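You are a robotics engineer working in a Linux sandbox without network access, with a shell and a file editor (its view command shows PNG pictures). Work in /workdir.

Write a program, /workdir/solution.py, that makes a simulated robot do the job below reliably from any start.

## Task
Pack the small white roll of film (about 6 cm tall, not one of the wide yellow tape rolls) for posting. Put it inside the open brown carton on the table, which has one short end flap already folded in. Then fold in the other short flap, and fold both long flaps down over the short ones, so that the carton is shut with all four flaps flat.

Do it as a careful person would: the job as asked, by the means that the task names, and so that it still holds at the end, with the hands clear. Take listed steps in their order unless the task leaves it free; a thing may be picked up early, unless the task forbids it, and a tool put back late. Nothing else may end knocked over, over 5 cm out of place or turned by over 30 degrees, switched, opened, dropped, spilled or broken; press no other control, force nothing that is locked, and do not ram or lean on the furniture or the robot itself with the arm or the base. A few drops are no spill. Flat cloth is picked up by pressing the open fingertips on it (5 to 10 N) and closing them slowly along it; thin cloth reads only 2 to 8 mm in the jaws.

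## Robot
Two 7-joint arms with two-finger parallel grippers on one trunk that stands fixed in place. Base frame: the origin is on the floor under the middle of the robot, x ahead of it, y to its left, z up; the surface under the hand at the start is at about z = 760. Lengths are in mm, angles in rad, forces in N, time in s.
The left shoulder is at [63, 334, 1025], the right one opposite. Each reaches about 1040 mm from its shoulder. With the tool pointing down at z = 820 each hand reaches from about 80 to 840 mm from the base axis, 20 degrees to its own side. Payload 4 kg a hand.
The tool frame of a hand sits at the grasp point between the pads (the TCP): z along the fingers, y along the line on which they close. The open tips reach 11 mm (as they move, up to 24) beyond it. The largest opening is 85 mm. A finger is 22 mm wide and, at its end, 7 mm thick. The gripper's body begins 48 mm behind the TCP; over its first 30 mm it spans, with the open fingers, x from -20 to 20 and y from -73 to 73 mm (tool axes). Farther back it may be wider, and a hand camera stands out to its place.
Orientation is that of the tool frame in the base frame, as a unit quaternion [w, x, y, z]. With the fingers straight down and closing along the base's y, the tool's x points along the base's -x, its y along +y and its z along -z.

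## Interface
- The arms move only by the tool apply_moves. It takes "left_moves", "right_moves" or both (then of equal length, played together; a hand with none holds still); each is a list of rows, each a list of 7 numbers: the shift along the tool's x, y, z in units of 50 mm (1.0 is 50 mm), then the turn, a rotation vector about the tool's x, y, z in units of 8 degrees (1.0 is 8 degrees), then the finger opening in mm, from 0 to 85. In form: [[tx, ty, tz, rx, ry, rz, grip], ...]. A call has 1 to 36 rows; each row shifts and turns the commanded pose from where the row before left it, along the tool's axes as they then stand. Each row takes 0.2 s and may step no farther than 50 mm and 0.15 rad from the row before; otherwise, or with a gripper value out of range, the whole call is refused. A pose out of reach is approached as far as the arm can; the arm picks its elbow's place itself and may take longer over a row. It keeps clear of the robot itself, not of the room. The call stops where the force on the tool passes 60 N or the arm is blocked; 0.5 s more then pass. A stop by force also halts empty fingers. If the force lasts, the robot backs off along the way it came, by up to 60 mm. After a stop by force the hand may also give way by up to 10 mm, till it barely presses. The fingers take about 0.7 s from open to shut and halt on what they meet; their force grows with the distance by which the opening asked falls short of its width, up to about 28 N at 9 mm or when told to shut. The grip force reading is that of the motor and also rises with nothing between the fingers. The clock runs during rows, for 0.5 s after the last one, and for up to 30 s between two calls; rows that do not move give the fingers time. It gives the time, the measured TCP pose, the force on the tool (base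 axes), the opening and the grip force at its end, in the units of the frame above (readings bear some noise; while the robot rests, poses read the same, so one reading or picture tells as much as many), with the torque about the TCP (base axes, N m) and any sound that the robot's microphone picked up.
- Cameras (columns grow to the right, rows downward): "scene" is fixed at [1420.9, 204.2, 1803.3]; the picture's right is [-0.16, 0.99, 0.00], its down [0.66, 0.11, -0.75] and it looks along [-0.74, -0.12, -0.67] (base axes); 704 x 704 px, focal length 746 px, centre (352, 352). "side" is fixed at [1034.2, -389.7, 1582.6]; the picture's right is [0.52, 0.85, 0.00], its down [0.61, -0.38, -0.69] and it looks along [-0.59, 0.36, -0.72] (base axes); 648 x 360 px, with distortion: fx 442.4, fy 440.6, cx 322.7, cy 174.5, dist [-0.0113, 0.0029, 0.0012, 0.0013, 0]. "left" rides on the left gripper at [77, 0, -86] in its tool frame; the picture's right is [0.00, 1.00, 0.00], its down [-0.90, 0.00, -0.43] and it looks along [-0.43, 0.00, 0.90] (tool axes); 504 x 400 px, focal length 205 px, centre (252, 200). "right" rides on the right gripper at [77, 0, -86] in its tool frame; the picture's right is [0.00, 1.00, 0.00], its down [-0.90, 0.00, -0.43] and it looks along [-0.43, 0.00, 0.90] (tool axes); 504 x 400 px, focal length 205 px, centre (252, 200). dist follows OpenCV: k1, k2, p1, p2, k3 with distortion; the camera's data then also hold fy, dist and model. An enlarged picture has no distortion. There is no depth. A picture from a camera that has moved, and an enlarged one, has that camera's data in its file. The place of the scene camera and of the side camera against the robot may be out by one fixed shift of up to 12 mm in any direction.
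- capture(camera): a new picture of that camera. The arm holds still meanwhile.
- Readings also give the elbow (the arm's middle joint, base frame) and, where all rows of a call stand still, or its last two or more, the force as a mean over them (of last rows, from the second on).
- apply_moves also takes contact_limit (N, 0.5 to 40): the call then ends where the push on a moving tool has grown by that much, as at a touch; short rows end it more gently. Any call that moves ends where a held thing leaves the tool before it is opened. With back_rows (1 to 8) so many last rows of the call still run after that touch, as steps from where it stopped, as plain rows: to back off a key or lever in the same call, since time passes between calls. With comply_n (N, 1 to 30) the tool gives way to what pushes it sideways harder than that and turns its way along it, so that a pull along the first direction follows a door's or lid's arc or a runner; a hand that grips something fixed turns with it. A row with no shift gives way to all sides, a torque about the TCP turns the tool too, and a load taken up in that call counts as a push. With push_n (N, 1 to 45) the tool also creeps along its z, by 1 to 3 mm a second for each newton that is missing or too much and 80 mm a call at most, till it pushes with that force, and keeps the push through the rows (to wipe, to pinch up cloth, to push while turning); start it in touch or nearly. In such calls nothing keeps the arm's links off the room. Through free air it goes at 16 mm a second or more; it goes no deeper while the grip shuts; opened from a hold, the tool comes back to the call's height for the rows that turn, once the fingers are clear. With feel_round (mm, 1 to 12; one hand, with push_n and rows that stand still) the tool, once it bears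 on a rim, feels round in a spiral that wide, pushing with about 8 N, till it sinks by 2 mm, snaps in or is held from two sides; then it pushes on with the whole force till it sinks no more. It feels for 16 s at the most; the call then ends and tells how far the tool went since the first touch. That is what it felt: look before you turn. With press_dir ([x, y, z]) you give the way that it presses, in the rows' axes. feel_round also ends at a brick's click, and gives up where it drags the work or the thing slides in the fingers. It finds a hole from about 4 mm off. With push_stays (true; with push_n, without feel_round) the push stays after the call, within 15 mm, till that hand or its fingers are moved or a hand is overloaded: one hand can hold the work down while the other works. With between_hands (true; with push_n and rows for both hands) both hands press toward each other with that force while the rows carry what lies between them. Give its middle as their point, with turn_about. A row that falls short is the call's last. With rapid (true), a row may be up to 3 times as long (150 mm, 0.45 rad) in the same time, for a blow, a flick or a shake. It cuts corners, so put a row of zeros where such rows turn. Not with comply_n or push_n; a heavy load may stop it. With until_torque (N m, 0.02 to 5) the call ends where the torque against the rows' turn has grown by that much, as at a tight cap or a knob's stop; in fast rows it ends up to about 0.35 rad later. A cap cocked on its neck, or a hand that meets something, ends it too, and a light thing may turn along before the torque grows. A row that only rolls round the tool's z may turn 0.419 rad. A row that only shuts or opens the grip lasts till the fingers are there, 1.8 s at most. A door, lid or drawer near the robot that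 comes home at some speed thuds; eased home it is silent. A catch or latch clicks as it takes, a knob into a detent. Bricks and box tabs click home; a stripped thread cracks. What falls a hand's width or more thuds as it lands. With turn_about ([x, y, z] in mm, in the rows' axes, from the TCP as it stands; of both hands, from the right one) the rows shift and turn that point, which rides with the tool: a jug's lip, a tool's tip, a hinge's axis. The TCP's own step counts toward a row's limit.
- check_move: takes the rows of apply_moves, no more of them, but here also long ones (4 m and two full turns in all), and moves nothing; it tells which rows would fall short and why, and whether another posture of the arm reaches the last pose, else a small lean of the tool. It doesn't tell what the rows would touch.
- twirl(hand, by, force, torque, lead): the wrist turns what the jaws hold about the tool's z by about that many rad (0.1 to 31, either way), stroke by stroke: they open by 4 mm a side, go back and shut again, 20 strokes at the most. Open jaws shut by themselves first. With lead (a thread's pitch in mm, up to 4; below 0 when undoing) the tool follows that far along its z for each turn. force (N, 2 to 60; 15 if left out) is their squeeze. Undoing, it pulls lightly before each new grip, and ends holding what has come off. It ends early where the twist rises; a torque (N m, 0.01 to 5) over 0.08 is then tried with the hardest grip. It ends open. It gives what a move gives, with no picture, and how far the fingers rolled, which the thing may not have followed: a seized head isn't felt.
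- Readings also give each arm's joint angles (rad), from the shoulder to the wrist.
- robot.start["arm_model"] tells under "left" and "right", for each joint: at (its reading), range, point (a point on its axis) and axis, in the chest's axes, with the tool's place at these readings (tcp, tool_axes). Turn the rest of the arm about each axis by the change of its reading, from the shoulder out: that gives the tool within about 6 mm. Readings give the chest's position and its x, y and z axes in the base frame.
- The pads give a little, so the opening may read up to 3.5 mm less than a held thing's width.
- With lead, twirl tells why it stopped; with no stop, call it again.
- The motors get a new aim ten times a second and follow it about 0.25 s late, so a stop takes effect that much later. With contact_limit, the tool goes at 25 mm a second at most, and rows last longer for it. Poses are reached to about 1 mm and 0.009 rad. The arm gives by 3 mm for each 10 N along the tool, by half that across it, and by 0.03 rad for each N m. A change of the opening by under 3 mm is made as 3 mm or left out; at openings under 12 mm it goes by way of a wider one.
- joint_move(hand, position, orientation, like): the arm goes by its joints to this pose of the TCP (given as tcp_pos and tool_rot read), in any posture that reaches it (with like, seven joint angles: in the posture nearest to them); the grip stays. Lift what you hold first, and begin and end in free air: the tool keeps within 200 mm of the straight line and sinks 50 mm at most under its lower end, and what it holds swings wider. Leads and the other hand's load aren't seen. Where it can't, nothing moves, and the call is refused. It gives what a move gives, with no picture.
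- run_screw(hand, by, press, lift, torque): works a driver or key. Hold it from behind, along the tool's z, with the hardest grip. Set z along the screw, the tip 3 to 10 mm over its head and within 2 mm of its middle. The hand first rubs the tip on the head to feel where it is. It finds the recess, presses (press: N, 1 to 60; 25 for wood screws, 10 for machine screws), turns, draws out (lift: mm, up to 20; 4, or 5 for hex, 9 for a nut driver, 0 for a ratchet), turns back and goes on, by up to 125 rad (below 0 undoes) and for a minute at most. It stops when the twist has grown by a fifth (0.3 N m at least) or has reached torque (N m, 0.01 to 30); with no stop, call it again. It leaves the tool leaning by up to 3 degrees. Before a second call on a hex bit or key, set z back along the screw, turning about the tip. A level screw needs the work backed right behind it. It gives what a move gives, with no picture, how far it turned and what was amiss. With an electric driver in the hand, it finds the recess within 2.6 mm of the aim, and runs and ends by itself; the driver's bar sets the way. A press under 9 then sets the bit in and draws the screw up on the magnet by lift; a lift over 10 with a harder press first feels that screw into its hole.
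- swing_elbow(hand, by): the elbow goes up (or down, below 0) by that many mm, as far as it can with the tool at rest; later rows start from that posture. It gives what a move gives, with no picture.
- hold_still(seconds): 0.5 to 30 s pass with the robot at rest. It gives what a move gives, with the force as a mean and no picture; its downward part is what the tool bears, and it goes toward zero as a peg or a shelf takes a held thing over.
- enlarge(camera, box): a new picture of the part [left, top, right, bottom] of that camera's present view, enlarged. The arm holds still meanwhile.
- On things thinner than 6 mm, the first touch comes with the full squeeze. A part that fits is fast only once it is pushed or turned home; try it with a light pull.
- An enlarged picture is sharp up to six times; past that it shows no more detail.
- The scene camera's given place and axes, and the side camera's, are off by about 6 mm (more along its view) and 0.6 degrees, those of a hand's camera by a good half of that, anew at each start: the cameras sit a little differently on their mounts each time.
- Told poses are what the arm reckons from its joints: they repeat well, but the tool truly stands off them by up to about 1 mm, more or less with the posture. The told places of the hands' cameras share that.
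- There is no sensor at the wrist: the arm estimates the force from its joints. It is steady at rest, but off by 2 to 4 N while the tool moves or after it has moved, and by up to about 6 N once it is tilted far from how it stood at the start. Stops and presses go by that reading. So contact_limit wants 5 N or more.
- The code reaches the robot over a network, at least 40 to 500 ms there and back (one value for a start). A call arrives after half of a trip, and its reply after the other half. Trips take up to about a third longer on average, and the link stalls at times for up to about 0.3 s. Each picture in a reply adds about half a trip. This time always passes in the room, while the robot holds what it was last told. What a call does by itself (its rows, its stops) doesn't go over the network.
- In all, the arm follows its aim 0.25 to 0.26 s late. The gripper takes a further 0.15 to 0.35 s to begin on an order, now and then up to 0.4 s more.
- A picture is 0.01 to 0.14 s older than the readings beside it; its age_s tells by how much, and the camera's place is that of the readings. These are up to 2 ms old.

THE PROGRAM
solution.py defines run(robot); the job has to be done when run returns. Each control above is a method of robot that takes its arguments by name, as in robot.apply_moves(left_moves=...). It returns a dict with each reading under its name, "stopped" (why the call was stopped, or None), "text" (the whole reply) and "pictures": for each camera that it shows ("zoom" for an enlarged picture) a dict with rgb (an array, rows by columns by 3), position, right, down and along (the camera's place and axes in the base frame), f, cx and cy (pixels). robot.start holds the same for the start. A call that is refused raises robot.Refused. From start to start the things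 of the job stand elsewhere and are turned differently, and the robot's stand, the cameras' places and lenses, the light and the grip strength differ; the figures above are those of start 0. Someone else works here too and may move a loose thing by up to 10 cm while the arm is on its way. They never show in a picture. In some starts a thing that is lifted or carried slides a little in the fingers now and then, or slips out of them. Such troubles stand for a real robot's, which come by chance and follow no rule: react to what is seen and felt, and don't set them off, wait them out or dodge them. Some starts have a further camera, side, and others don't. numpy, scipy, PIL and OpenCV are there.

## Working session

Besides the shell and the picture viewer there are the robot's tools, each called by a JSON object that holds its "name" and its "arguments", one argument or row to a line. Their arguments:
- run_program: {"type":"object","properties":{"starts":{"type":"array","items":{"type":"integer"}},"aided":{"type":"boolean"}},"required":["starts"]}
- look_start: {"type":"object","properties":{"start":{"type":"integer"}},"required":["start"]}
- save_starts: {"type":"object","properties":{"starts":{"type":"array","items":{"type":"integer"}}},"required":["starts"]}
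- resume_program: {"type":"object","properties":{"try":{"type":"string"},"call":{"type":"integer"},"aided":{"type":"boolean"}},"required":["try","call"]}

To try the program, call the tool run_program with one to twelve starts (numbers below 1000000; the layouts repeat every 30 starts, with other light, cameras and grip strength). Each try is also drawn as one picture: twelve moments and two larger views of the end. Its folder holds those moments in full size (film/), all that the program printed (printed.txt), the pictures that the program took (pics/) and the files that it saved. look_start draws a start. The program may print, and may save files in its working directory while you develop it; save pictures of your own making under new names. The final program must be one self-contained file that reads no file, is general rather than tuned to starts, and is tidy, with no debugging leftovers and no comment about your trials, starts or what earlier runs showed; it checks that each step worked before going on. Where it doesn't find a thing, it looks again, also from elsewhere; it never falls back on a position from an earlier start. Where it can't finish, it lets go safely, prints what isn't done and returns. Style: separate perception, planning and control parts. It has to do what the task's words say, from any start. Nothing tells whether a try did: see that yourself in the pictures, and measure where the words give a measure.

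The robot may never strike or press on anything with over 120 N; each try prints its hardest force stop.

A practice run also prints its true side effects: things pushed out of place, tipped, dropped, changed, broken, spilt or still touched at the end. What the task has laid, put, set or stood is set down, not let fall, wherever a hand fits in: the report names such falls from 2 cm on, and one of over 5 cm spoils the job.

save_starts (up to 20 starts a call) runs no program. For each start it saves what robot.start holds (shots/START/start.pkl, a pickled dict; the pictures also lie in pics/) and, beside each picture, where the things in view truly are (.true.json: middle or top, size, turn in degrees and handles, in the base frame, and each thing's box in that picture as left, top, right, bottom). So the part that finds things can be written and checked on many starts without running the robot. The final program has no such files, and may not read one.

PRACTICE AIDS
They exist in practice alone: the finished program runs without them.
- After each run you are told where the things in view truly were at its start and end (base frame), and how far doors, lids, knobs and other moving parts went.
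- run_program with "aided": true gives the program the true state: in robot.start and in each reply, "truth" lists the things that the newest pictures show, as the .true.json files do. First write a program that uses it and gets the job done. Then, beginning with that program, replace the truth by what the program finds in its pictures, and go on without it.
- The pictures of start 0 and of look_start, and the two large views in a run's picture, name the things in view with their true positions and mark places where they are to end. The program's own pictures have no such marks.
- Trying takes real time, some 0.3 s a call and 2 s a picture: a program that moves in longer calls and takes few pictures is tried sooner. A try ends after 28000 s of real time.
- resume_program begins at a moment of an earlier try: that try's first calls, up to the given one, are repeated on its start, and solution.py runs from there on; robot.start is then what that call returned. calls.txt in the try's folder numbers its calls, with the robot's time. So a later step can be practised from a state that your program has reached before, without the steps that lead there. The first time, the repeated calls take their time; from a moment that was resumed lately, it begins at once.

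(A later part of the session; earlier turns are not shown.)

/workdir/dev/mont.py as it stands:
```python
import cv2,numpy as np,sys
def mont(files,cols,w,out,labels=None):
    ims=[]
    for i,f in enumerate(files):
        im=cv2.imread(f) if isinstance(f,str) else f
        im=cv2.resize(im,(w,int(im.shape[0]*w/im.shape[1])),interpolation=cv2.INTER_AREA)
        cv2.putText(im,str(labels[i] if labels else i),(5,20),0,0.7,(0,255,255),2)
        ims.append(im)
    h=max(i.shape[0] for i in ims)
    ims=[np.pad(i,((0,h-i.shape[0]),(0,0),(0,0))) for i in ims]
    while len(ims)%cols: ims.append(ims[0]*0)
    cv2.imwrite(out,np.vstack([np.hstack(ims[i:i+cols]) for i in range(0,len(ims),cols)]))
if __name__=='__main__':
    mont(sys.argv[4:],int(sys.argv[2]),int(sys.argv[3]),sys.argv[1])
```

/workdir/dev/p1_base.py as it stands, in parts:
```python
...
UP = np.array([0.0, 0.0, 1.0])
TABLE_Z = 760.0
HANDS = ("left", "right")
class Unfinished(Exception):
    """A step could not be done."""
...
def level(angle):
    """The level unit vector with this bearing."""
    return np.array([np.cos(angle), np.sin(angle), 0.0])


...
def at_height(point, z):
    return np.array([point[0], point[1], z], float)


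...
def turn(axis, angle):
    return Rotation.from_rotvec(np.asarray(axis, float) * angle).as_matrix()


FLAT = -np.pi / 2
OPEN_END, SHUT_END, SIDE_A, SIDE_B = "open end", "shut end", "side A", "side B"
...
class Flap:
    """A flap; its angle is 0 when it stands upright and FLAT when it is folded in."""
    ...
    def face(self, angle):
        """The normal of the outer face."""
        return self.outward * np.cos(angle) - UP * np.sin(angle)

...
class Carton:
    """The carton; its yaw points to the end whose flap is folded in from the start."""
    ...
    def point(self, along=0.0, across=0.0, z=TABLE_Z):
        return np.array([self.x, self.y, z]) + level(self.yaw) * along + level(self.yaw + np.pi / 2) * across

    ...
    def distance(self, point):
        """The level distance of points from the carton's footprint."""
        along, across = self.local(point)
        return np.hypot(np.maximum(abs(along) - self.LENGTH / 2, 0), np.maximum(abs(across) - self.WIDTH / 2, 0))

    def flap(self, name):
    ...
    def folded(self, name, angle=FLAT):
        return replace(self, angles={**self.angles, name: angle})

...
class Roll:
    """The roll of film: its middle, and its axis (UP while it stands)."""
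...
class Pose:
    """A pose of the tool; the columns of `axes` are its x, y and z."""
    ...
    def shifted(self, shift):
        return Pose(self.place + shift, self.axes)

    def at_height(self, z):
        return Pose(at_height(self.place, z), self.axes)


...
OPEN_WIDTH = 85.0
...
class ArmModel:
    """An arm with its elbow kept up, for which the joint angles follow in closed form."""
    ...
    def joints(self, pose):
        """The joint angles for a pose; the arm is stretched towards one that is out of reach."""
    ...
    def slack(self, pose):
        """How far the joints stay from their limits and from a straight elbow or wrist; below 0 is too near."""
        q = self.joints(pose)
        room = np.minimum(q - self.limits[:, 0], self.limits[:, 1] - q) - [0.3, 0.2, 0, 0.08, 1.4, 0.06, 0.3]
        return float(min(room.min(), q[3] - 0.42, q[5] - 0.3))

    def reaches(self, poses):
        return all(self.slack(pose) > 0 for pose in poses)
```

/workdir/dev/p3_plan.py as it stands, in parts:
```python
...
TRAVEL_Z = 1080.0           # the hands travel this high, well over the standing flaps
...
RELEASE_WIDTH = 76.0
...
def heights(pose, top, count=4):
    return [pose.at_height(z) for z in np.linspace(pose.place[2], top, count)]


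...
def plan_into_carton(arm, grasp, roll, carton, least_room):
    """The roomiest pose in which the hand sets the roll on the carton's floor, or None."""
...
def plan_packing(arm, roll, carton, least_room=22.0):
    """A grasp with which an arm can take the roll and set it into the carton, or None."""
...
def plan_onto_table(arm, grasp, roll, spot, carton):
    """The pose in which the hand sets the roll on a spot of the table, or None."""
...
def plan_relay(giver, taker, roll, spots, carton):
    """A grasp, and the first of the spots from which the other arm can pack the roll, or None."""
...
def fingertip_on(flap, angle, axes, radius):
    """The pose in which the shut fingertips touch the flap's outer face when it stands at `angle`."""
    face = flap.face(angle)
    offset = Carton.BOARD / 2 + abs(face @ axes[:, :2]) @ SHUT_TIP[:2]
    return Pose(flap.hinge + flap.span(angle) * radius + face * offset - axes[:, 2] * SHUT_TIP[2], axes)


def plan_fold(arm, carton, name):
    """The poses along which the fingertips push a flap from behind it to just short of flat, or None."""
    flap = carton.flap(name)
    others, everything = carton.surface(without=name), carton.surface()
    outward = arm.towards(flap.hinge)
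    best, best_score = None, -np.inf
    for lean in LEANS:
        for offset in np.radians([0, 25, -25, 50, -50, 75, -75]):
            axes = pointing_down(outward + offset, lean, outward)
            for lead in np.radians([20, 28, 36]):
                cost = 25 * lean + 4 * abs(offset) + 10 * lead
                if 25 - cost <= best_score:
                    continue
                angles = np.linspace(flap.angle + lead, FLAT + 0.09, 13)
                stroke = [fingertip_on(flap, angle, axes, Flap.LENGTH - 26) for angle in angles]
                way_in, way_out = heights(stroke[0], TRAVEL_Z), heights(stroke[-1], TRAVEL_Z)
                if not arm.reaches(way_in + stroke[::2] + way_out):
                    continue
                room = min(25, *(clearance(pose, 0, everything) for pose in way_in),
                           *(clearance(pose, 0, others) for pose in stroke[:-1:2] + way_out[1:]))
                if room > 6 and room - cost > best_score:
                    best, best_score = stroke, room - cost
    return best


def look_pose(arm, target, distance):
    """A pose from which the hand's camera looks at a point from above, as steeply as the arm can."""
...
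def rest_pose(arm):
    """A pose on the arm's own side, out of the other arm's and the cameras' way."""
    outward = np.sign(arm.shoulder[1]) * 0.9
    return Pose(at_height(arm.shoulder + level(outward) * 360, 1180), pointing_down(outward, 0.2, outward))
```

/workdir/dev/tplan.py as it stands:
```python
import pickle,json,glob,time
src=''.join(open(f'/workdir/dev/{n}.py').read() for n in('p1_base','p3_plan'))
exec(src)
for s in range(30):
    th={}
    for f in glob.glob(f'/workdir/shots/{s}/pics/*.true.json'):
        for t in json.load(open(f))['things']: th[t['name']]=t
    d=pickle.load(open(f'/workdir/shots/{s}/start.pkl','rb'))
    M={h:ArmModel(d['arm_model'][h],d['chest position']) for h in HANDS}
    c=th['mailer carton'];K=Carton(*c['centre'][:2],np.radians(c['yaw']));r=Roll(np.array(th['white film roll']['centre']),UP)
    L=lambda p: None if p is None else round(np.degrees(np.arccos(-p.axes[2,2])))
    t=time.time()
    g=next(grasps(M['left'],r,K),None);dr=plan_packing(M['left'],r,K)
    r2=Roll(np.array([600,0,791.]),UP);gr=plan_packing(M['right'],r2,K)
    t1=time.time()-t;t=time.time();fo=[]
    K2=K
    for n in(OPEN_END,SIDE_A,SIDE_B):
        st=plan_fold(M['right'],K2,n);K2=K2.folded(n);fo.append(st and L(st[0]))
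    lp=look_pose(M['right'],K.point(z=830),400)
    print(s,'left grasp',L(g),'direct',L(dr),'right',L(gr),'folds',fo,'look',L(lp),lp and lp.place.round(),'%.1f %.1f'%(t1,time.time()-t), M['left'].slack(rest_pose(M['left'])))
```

```bash
cd /workdir; python3 - <<'E'
s=open('dev/p3_plan.py').read()
old=s[s.index("            for lead in np.radians([20, 28, 36]):"):s.index("                way_in, way_out")]
new='''            for lead in (35, 50, 65):
                cost = 25 * lean + 4 * abs(offset) + lead / 10
                if 25 - cost <= best_score:
                    continue
                angles = np.linspace(flap.angle, FLAT + 0.09, 12)
                stroke = [fingertip_on(flap, angle, axes, Flap.LENGTH - 26) for angle in angles]
                stroke.insert(0, stroke[0].shifted(flap.face(min(flap.angle, 0.0)) * lead))
'''
s=s.replace(old,new)
open('dev/p3_plan.py','w').write(s)
E
sed -i 's/st and L(st\[0\]))/st and (L(st[0]),round(min(clearance(p,0,Kp.surface()) for p in heights(st[0],1080))),round(min(clearance(p,0,Kp.surface(n)) for p in st[:-1]))))/; s/st=plan_fold(M\[.right.\],K2,n);/st=plan_fold(M["right"],K2,n);Kp=K2;/' dev/tplan.py; python3 dev/tplan.py | sed 's/.*folds//; s/look.*//' | paste - - 
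cat > dev/p2_view.py <<'E'
# ======================================================================================
# Perception
# ======================================================================================

class View:
    """A picture together with its camera."""

    def __init__(self, picture):
        self.rgb = np.ascontiguousarray(picture["rgb"], dtype=np.uint8)
        self.height, self.width = self.rgb.shape[:2]
        self.place = np.array(picture["position"], float)
        self.axes = np.column_stack([picture["right"], picture["down"], picture["along"]])
        self.focal = np.array([picture["f"], picture.get("fy", picture["f"])], float)
        self.middle = np.array([picture["cx"], picture["cy"]], float) - 0.5
        self.distortion = picture.get("dist")

    def project(self, points):
        local = (np.asarray(points) - self.place) @ self.axes
        flat = np.clip(local[..., :2] / np.maximum(local[..., 2:], 1.0), -4, 4)
        if self.distortion is not None:
            k1, k2, p1, p2, k3 = self.distortion
            x, y = flat[..., 0], flat[..., 1]
            r2 = np.minimum(x * x + y * y, 1.5)
            gain = 1 + r2 * (k1 + r2 * (k2 + r2 * k3))
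            flat = np.stack([x * gain + 2 * p1 * x * y + p2 * (r2 + 2 * x * x),
                             y * gain + 2 * p2 * x * y + p1 * (r2 + 2 * y * y)], axis=-1)
        return flat * self.focal + self.middle

    def on_level(self, pixel, z):
        """The point at height z that shows at a pixel."""
        ray = self.axes @ [*((np.asarray(pixel) - self.middle) / self.focal), 1.0]
        return self.place + ray * (z - self.place[2]) / min(ray[2], -1e-3)

    def sample(self, image, points, outside=np.nan):
        """The values of an image of this view at points given as rows by columns by 3."""
        pixels = self.project(points).astype(np.float32)
        return cv2.remap(image, pixels[..., 0], pixels[..., 1], cv2.INTER_LINEAR,
                         borderMode=cv2.BORDER_CONSTANT, borderValue=(outside,) * 4)
E
cat > dev/common.py <<'E'
import pickle,json,glob,time,sys,os
sys.path.insert(0,'/workdir/dev')
from mont import mont
def load(s):
    th={}
    for f in glob.glob(f'/workdir/shots/{s}/pics/*.true.json'):
        for t in json.load(open(f))['things']: th[t['name']]=t
    return pickle.load(open(f'/workdir/shots/{s}/start.pkl','rb')),th
def src(*n): return ''.join(open(f'/workdir/dev/{x}.py').read() for x in n)
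E
cat > dev/tortho.py <<'E'
from common import *
exec(src('p1_base','p2_view'))
ims=[];S=[0,1,2,4,5,9,19,25,29,31,10,7]
for s in S:
    d,th=load(s)
    X,Y=np.meshgrid(np.arange(1100,200,-2.5),np.arange(600,-700,-2.5),indexing='ij');P=np.dstack([X,Y,X*0+760])
    v=View(d['pictures']['scene']);im=v.sample(v.rgb,P,0)[...,::-1].copy()
    for y,col in((330,(0,0,255)),(-330,(255,0,0))):
        for r in(720,880): cv2.circle(im,(int((600-y)/2.5),int((1100-60)/2.5)),int(r/2.5),col,1)
    ims.append(im)
mont(ims,4,500,'a.png',S)
E
cd dev; python3 tortho.py
```

```text
 [(0, 26, 32), (0, 36, 37), (0, 25, 33)] 	 [(0, 26, 64), (0, 27, 36), (8, 24, 33)] 
 [(0, 22, 59), (0, 27, 36), (0, 26, 33)] 	 [(16, 35, 39), (0, 27, 36), (8, 24, 33)] 
 [(0, 28, 40), (0, 34, 37), (0, 30, 33)] 	 [(0, 28, 28), (0, 33, 37), (16, 24, 34)] 
 [(24, 33, 52), (0, 28, 36), (0, 26, 32)] 	 [(8, 33, 47), (32, 17, 36), (16, 32, 34)] 
 [(0, 26, 63), (0, 26, 36), (0, 27, 34)] 	 [(16, 25, 52), (0, 27, 36), (0, 27, 34)] 
 [(0, 26, 26), (8, 36, 39), (0, 27, 33)] 	 [(0, 27, 37), (0, 31, 36), (8, 29, 33)] 
 [(0, 26, 26), (24, 30, 37), (0, 31, 32)] 	 [(0, 27, 27), (0, 27, 36), (0, 31, 33)] 
 [(0, 26, 30), (0, 27, 36), (16, 35, 33)] 	 [(0, 27, 27), (0, 31, 36), (16, 24, 33)] 
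 [(0, 27, 27), (16, 28, 38), (0, 24, 33)] 	 [(0, 27, 28), (16, 28, 38), (0, 25, 33)] 
 [(0, 26, 30), (0, 27, 36), (8, 25, 33)] 	 [(0, 27, 65), (0, 27, 36), (0, 27, 33)] 
 [(0, 29, 40), (0, 30, 36), (0, 34, 32)] 	 [(0, 25, 62), (0, 26, 36), (0, 27, 34)] 
 [(0, 28, 29), (0, 24, 38), (0, 32, 32)] 	 [(0, 30, 54), (32, 24, 37), (8, 29, 34)] 
 [(0, 31, 55), (8, 29, 35), (24, 30, 33)] 	 [(0, 27, 27), None, (0, 33, 32)] 
 [(24, 35, 58), (0, 27, 36), (0, 27, 33)] 	 [(24, 30, 39), (0, 26, 36), (8, 29, 33)] 
 [(24, 29, 24), (24, 29, 36), (0, 29, 33)] 	 [(16, 30, 64), (0, 26, 36), (0, 27, 33)] 
```

View /workdir/dev/a.png

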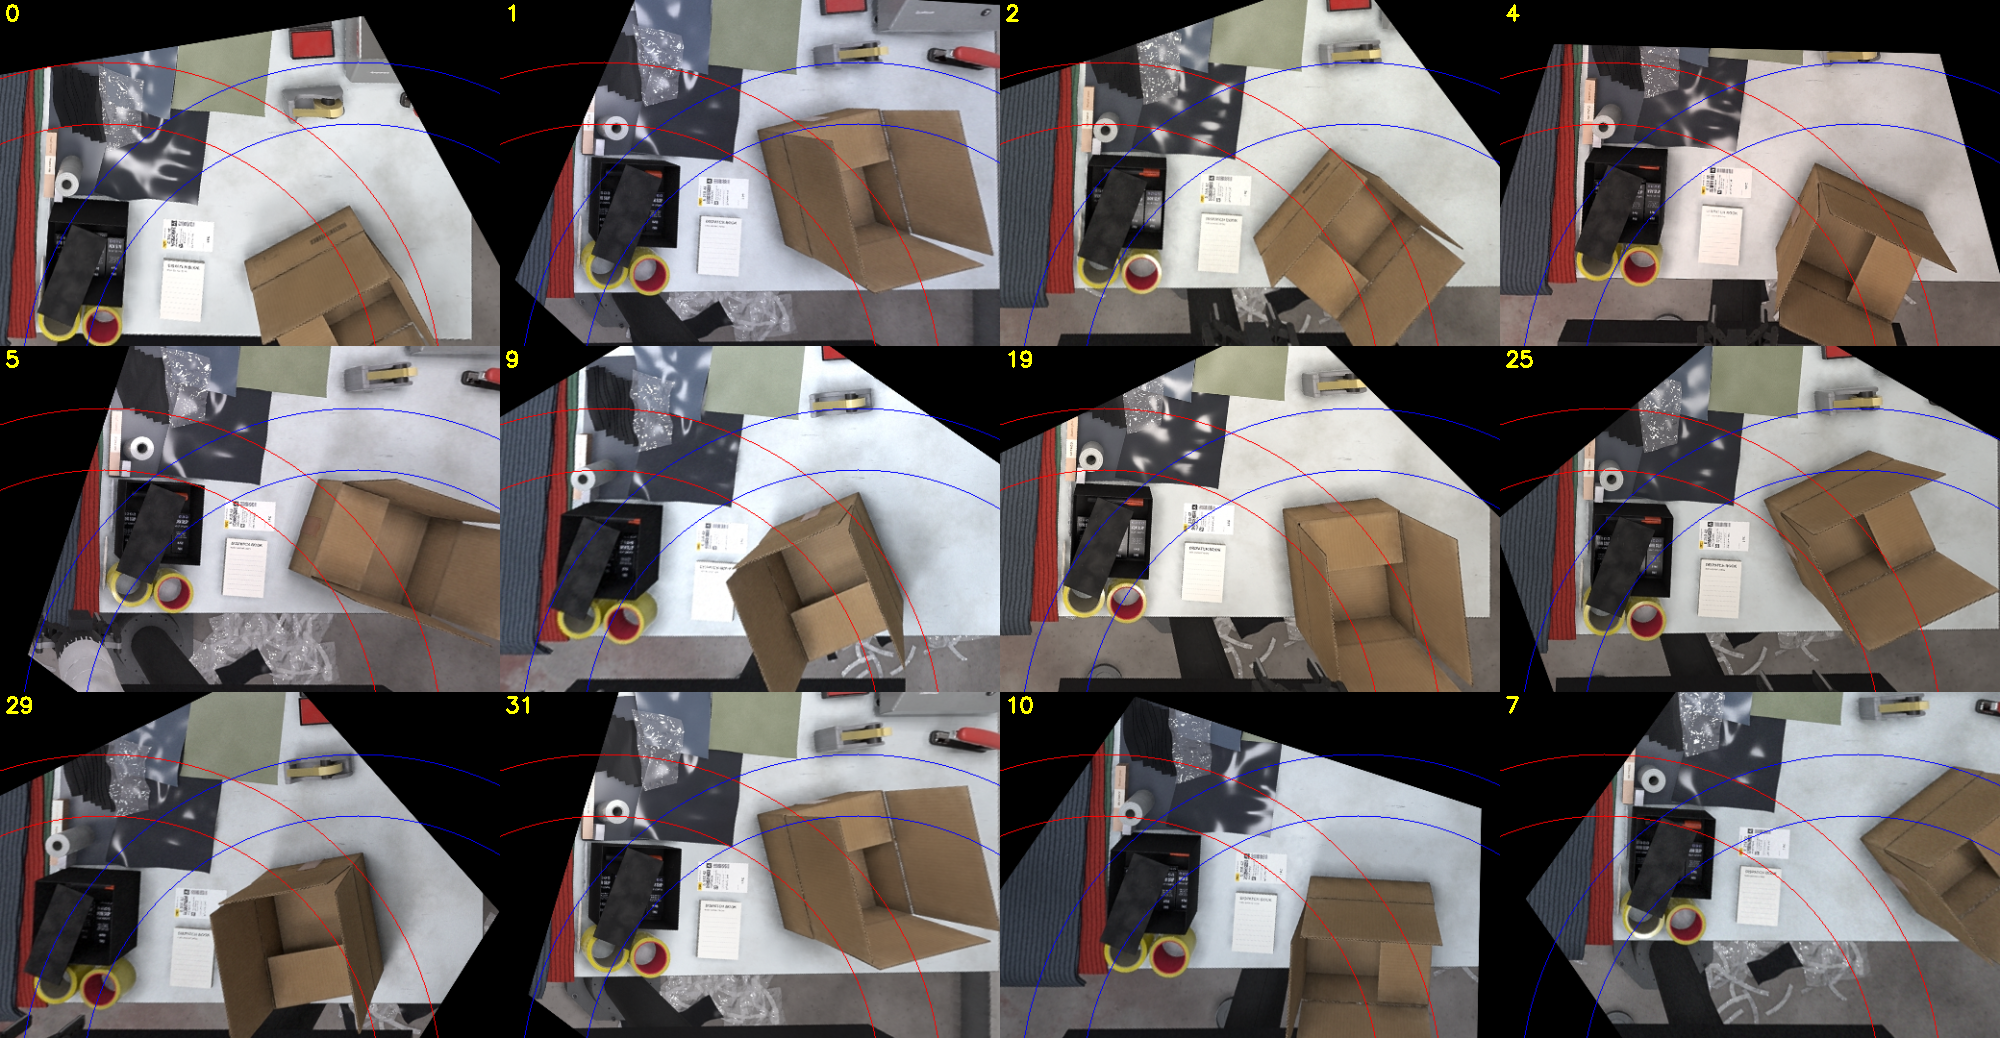

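```bash
cd /workdir; python3 - <<'E'
s=open('dev/p3_plan.py').read()
s=s.replace('''                angles = np.linspace(flap.angle, FLAT + 0.09, 12)
                stroke = [fingertip_on(flap, angle, axes, Flap.LENGTH - 26) for angle in angles]
''','''                arc = np.linspace([flap.angle, Flap.LENGTH - 17], [FLAT + 0.09, Flap.LENGTH - 30], 12)
                stroke = [fingertip_on(flap, angle, axes, radius) for angle, radius in arc]
''').replace("(35, 50, 65)","(35, 50, 65, 80)").replace("cost = 25 * lean + 4 * abs(offset) + lead / 10","cost = 20 * lean + 4 * abs(offset) + lead / 20")
open('dev/p3_plan.py','w').write(s)
E
python3 dev/tplan.py | sed 's/.*folds//; s/look.*//' | paste - - 
cat > dev/p4_ctl.py <<'E'
# ======================================================================================
# Control
# ======================================================================================

class Hand:
    """The motions of one arm and its gripper."""

    def __init__(self, robot, readings, side):
        self.robot, self.readings, self.side = robot, readings, side
        self.arm = ArmModel(robot.start["arm_model"][side], robot.start["chest position"])
        self.opening = OPEN_WIDTH

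    @property
    def pose(self):
        w, x, y, z = self.readings[self.side + "_tool_rot"]
        return Pose(np.array(self.readings[self.side + "_tcp_pos"], float),
                    Rotation.from_quat([x, y, z, w]).as_matrix())

    @property
    def width(self):
        return self.readings[self.side + "_width"]

    def is_at(self, pose, within):
        here = self.pose
        twist = Rotation.from_matrix(here.axes.T @ pose.axes).magnitude()
        return np.linalg.norm(here.place - pose.place) < within and twist < 0.02 + within / 200

    def _apply(self, rows, **options):
        """Play rows; returns why they were stopped, or None."""
        for first in range(0, len(rows), 36):
            reply = self.robot.apply_moves(**{self.side + "_moves": rows[first:first + 36]}, **options)
            self.readings.update(reply)
            if reply["stopped"]:
                return reply["stopped"]
        return None

    def follow(self, poses, step=30.0, **options):
        """Go through poses along straight lines; returns why the hand was stopped, or None."""
        rows, here = [], self.pose
        for goal in poses:
            twist = Rotation.from_matrix(here.axes.T @ goal.axes).as_rotvec()
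            count = int(max(np.linalg.norm(goal.place - here.place) / step, np.linalg.norm(twist) / 0.11)) + 1
            shift, axes = (goal.place - here.place) / count, here.axes
            for _ in range(count):
                rows.append([*map(float, shift @ axes / 50), *map(float, np.degrees(twist) / 8 / count), self.opening])
                axes = axes @ turn(twist, 1 / count)
            here = goal
        return self._apply(rows, **options)

    def go(self, poses, step=30.0, within=4.0):
        """Go through poses in free air; returns whether the hand got to the last."""
        stopped = self.follow(poses, step)
        if not stopped and not self.is_at(poses[-1], within) and self.is_at(poses[-1], 25):
            stopped = self.follow(poses[-1:], 10)
        return not stopped and self.is_at(poses[-1], within + 3)

    def feel(self, pose, step=5.0):
        """Go slowly towards a pose; returns whether something stopped the hand on the way."""
        return bool(self.follow([pose], step, contact_limit=7.0))

    def grip(self, opening):
        self.opening = float(opening)
        self._apply([[0.0] * 6 + [self.opening]] * 2)

    def rise(self, z=TRAVEL_Z):
        """Go straight up, as far towards z as the arm reaches."""
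        way = [pose for pose in heights(self.pose, z, 12)[1:] if self.arm.slack(pose) > -0.1]
        if way and self.pose.place[2] < z - 10:
            self.follow(way[-1:])

    def travel(self, pose):
        """Take the empty hand to a pose by way of the travelling height, with the elbow up."""
        self.rise()
        above = pose.at_height(max(pose.place[2], TRAVEL_Z))
        if self.arm.slack(above) < -0.05:
            above = look_pose(self.arm, at_height(pose.place, TABLE_Z), 420) or rest_pose(self.arm)
        x, y, z, w = Rotation.from_matrix(above.axes).as_quat().tolist()
        self.readings.update(self.robot.joint_move(hand=self.side, position=above.place.tolist(),
                                                   orientation=[w, x, y, z], like=self.arm.joints(above).tolist()))
        if not (self.is_at(pose, 4) or self.go([pose])):
            raise Unfinished(f"the {self.side} hand did not get to {pose.place.round()}")

    def rest(self):
        if not self.is_at(rest_pose(self.arm), 20):
            self.travel(rest_pose(self.arm))

E
cat > dev/exp3.py <<'E'
import pickle
class Spy:
    def __init__(s,r): s.r=r;s.start=r.start;s.Refused=r.Refused;s.truth={};s.n=0;s.data=[];s.note(r.start,'start',{})
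    def note(s,o,name,kw):
        now={t['name']:t for t in o.get('truth',[]) or []};s.truth.update(now)
        r=now.get('white film roll')
        if name in('apply_moves','joint_move'):
            h=kw.get('hand') or ('left' if 'left_moves' in kw else 'right')
            print(' ',s.n,name[:5],o['time_s'],h,o[h+'_tcp_pos'],'w',o[h+'_width'],o[h+'_finger_force'],'|',r and (r['centre'],r['tilt']),o['stopped'] and o['stopped'][:90],[l for l in o['text'].split('\n') if not l.startswith(('left','right','chest','time','stopped'))] or '')
        for c,p in (o.get('pictures') or {}).items(): s.data.append(dict(n=s.n,cam=kw.get('camera',c),pic={**p,'rgb':cv2.imencode('.png',p['rgb'])[1]},truth=dict(s.truth),fresh=list(now),tag=getattr(s,'tag','')))
    def __getattr__(s,name):
        def f(**kw):
            s.n+=1;o=getattr(s.r,name)(**kw);s.note(o,name,kw);return o
        return f
def run(robot):
    robot=Spy(robot)
    try: job(robot)
    finally: pickle.dump(robot.data,open('data.pkl','wb'))
def job(robot):
    rd=dict(robot.start);H={h:Hand(robot,rd,h) for h in HANDS}
    def pic(c,tag): robot.tag=tag;robot.capture(camera=c)
    def fixed(tag):
        for c in robot.start['pictures']:
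            if c not in HANDS: pic(c,tag)
    def carton():
        c=robot.truth['mailer carton'];return Carton(*c['centre'][:2],np.radians(c['yaw']))
    def roll():
        t=robot.truth['white film roll'];print('ROLL',t)
        return Roll(np.array(t['centre']),UP if t['tilt']<30 or t['tilt']>150 else level(np.radians(t['yaw'])))
    for h in H.values(): h.rest()
    fixed('survey');K=carton()
    R=H['right'];R.travel(look_pose(R.arm,K.point(z=830),400));pic('right','carton');R.rest()
    for attempt in range(8):
        r=roll();K=carton();spot=None
        h=H['right'];g=plan_packing(h.arm,r,K)
        if g is None:
            h=H['left'];pad=np.array(robot.truth['dispatch pad']['centre']) if 'dispatch pad' in robot.truth else np.array([520,0,760.])
            spots=[at_height(pad+[150,y,0],760) for y in(-120,-80,-40,0)];spots=[p for p in spots if K.distance(p)>90]
            g,spot=plan_relay(h.arm,R.arm,r,spots,K)
        for o in H.values():
            if o is not h: o.rest()
        h.grip(85);h.travel(g.shifted(UP*170));pic(h.side,'hover')
        if np.linalg.norm(roll().centre-r.centre)>5: print('MOVED1');continue
        h.go([g.shifted(UP*55)]);pic(h.side,'pre')
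        if np.linalg.norm(roll().centre-r.centre)>5: print('MOVED2');continue
        h.feel(g);pic(h.side,'around')
        if np.linalg.norm(roll().centre-r.centre)>5: print('MOVED3');continue
        h.grip(40);pic(h.side,'held')
        K=carton()
        P=plan_onto_table(h.arm,g,r,spot,K) if spot is not None else plan_into_carton(h.arm,g,r,K,10)
        z=g.place[2]+100 if spot is not None else 1040
        ok=h.go([g.at_height(z)]) and h.go([P.at_height(z)])
        pic(h.side,'over')
        ok=ok and h.go([P.shifted(UP*25)])
        if not ok or h.width<50:
            print('LOST');robot.hold_still(seconds=3);h.rise();pic(h.side,'lost');h.grip(85);h.rest();fixed('lost');continue
        h.feel(P.shifted(-UP*10),3);h.grip(RELEASE_WIDTH);h.go([h.pose.shifted(UP*100)]);pic(h.side,'released');h.rise();pic(h.side,'released2')
        if spot is None: break
        h.rest();fixed('relay')
    K=carton()
    for n in(OPEN_END,SIDE_A,SIDE_B):
        st=plan_fold(R.arm,K,n);R.grip(0);R.travel(st[0]);R.follow(st[1:],20)
        R.feel(st[-1].shifted(-UP*20),3);R.rise();K=K.folded(n)
        R.travel(look_pose(R.arm,K.point(z=830),400));pic('right',n)
    R.rest();fixed('end')
E
cat dev/p1_base.py dev/p3_plan.py dev/p4_ctl.py dev/exp3.py > solution.py
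```

```text
 [(0, 32, 31), (0, 28, 37), (0, 31, 34)] 	 [(0, 31, 63), (0, 33, 36), (8, 29, 34)] 
 [(0, 24, 48), (0, 33, 36), (0, 25, 34)] 	 [(16, 25, 39), (0, 32, 36), (8, 29, 34)] 
 [(0, 34, 40), (0, 27, 36), (0, 24, 34)] 	 [(0, 33, 28), (0, 27, 36), (16, 28, 35)] 
 [(24, 38, 52), (0, 33, 36), (0, 32, 34)] 	 [(8, 27, 47), (32, 23, 38), (8, 26, 34)] 
 [(0, 31, 63), (0, 32, 35), (0, 33, 35)] 	 [(16, 29, 52), (0, 32, 36), (0, 33, 35)] 
 [(0, 32, 26), (8, 27, 38), (0, 33, 35)] 	 [(0, 33, 36), (0, 25, 36), (8, 33, 34)] 
 [(0, 32, 26), (24, 34, 36), (0, 25, 33)] 	 [(0, 32, 27), (0, 33, 36), (0, 25, 34)] 
 [(0, 32, 31), (0, 33, 36), (16, 25, 34)] 	 [(0, 32, 27), (0, 25, 36), (16, 28, 34)] 
 [(0, 32, 27), (8, 25, 37), (0, 30, 34)] 	 [(0, 32, 28), (8, 25, 37), (0, 30, 35)] 
 [(0, 32, 30), (0, 33, 36), (8, 29, 34)] 	 [(0, 33, 65), (0, 32, 35), (0, 32, 34)] 
 [(0, 34, 40), (0, 35, 36), (0, 26, 34)] 	 [(0, 30, 62), (0, 32, 35), (0, 33, 35)] 
 [(0, 33, 29), (0, 28, 37), (0, 26, 33)] 	 [(0, 35, 54), (32, 29, 36), (8, 25, 34)] 
 [(0, 25, 56), (0, 32, 35), (24, 33, 34)] 	 [(0, 33, 27), (24, 10, 36), (0, 26, 34)] 
 [(24, 26, 58), (0, 32, 36), (0, 32, 35)] 	 [(24, 34, 39), (0, 32, 35), (8, 28, 34)] 
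 [(24, 32, 24), (24, 33, 36), (0, 34, 34)] 	 [(16, 33, 64), (0, 32, 35), (0, 32, 35)] 
```

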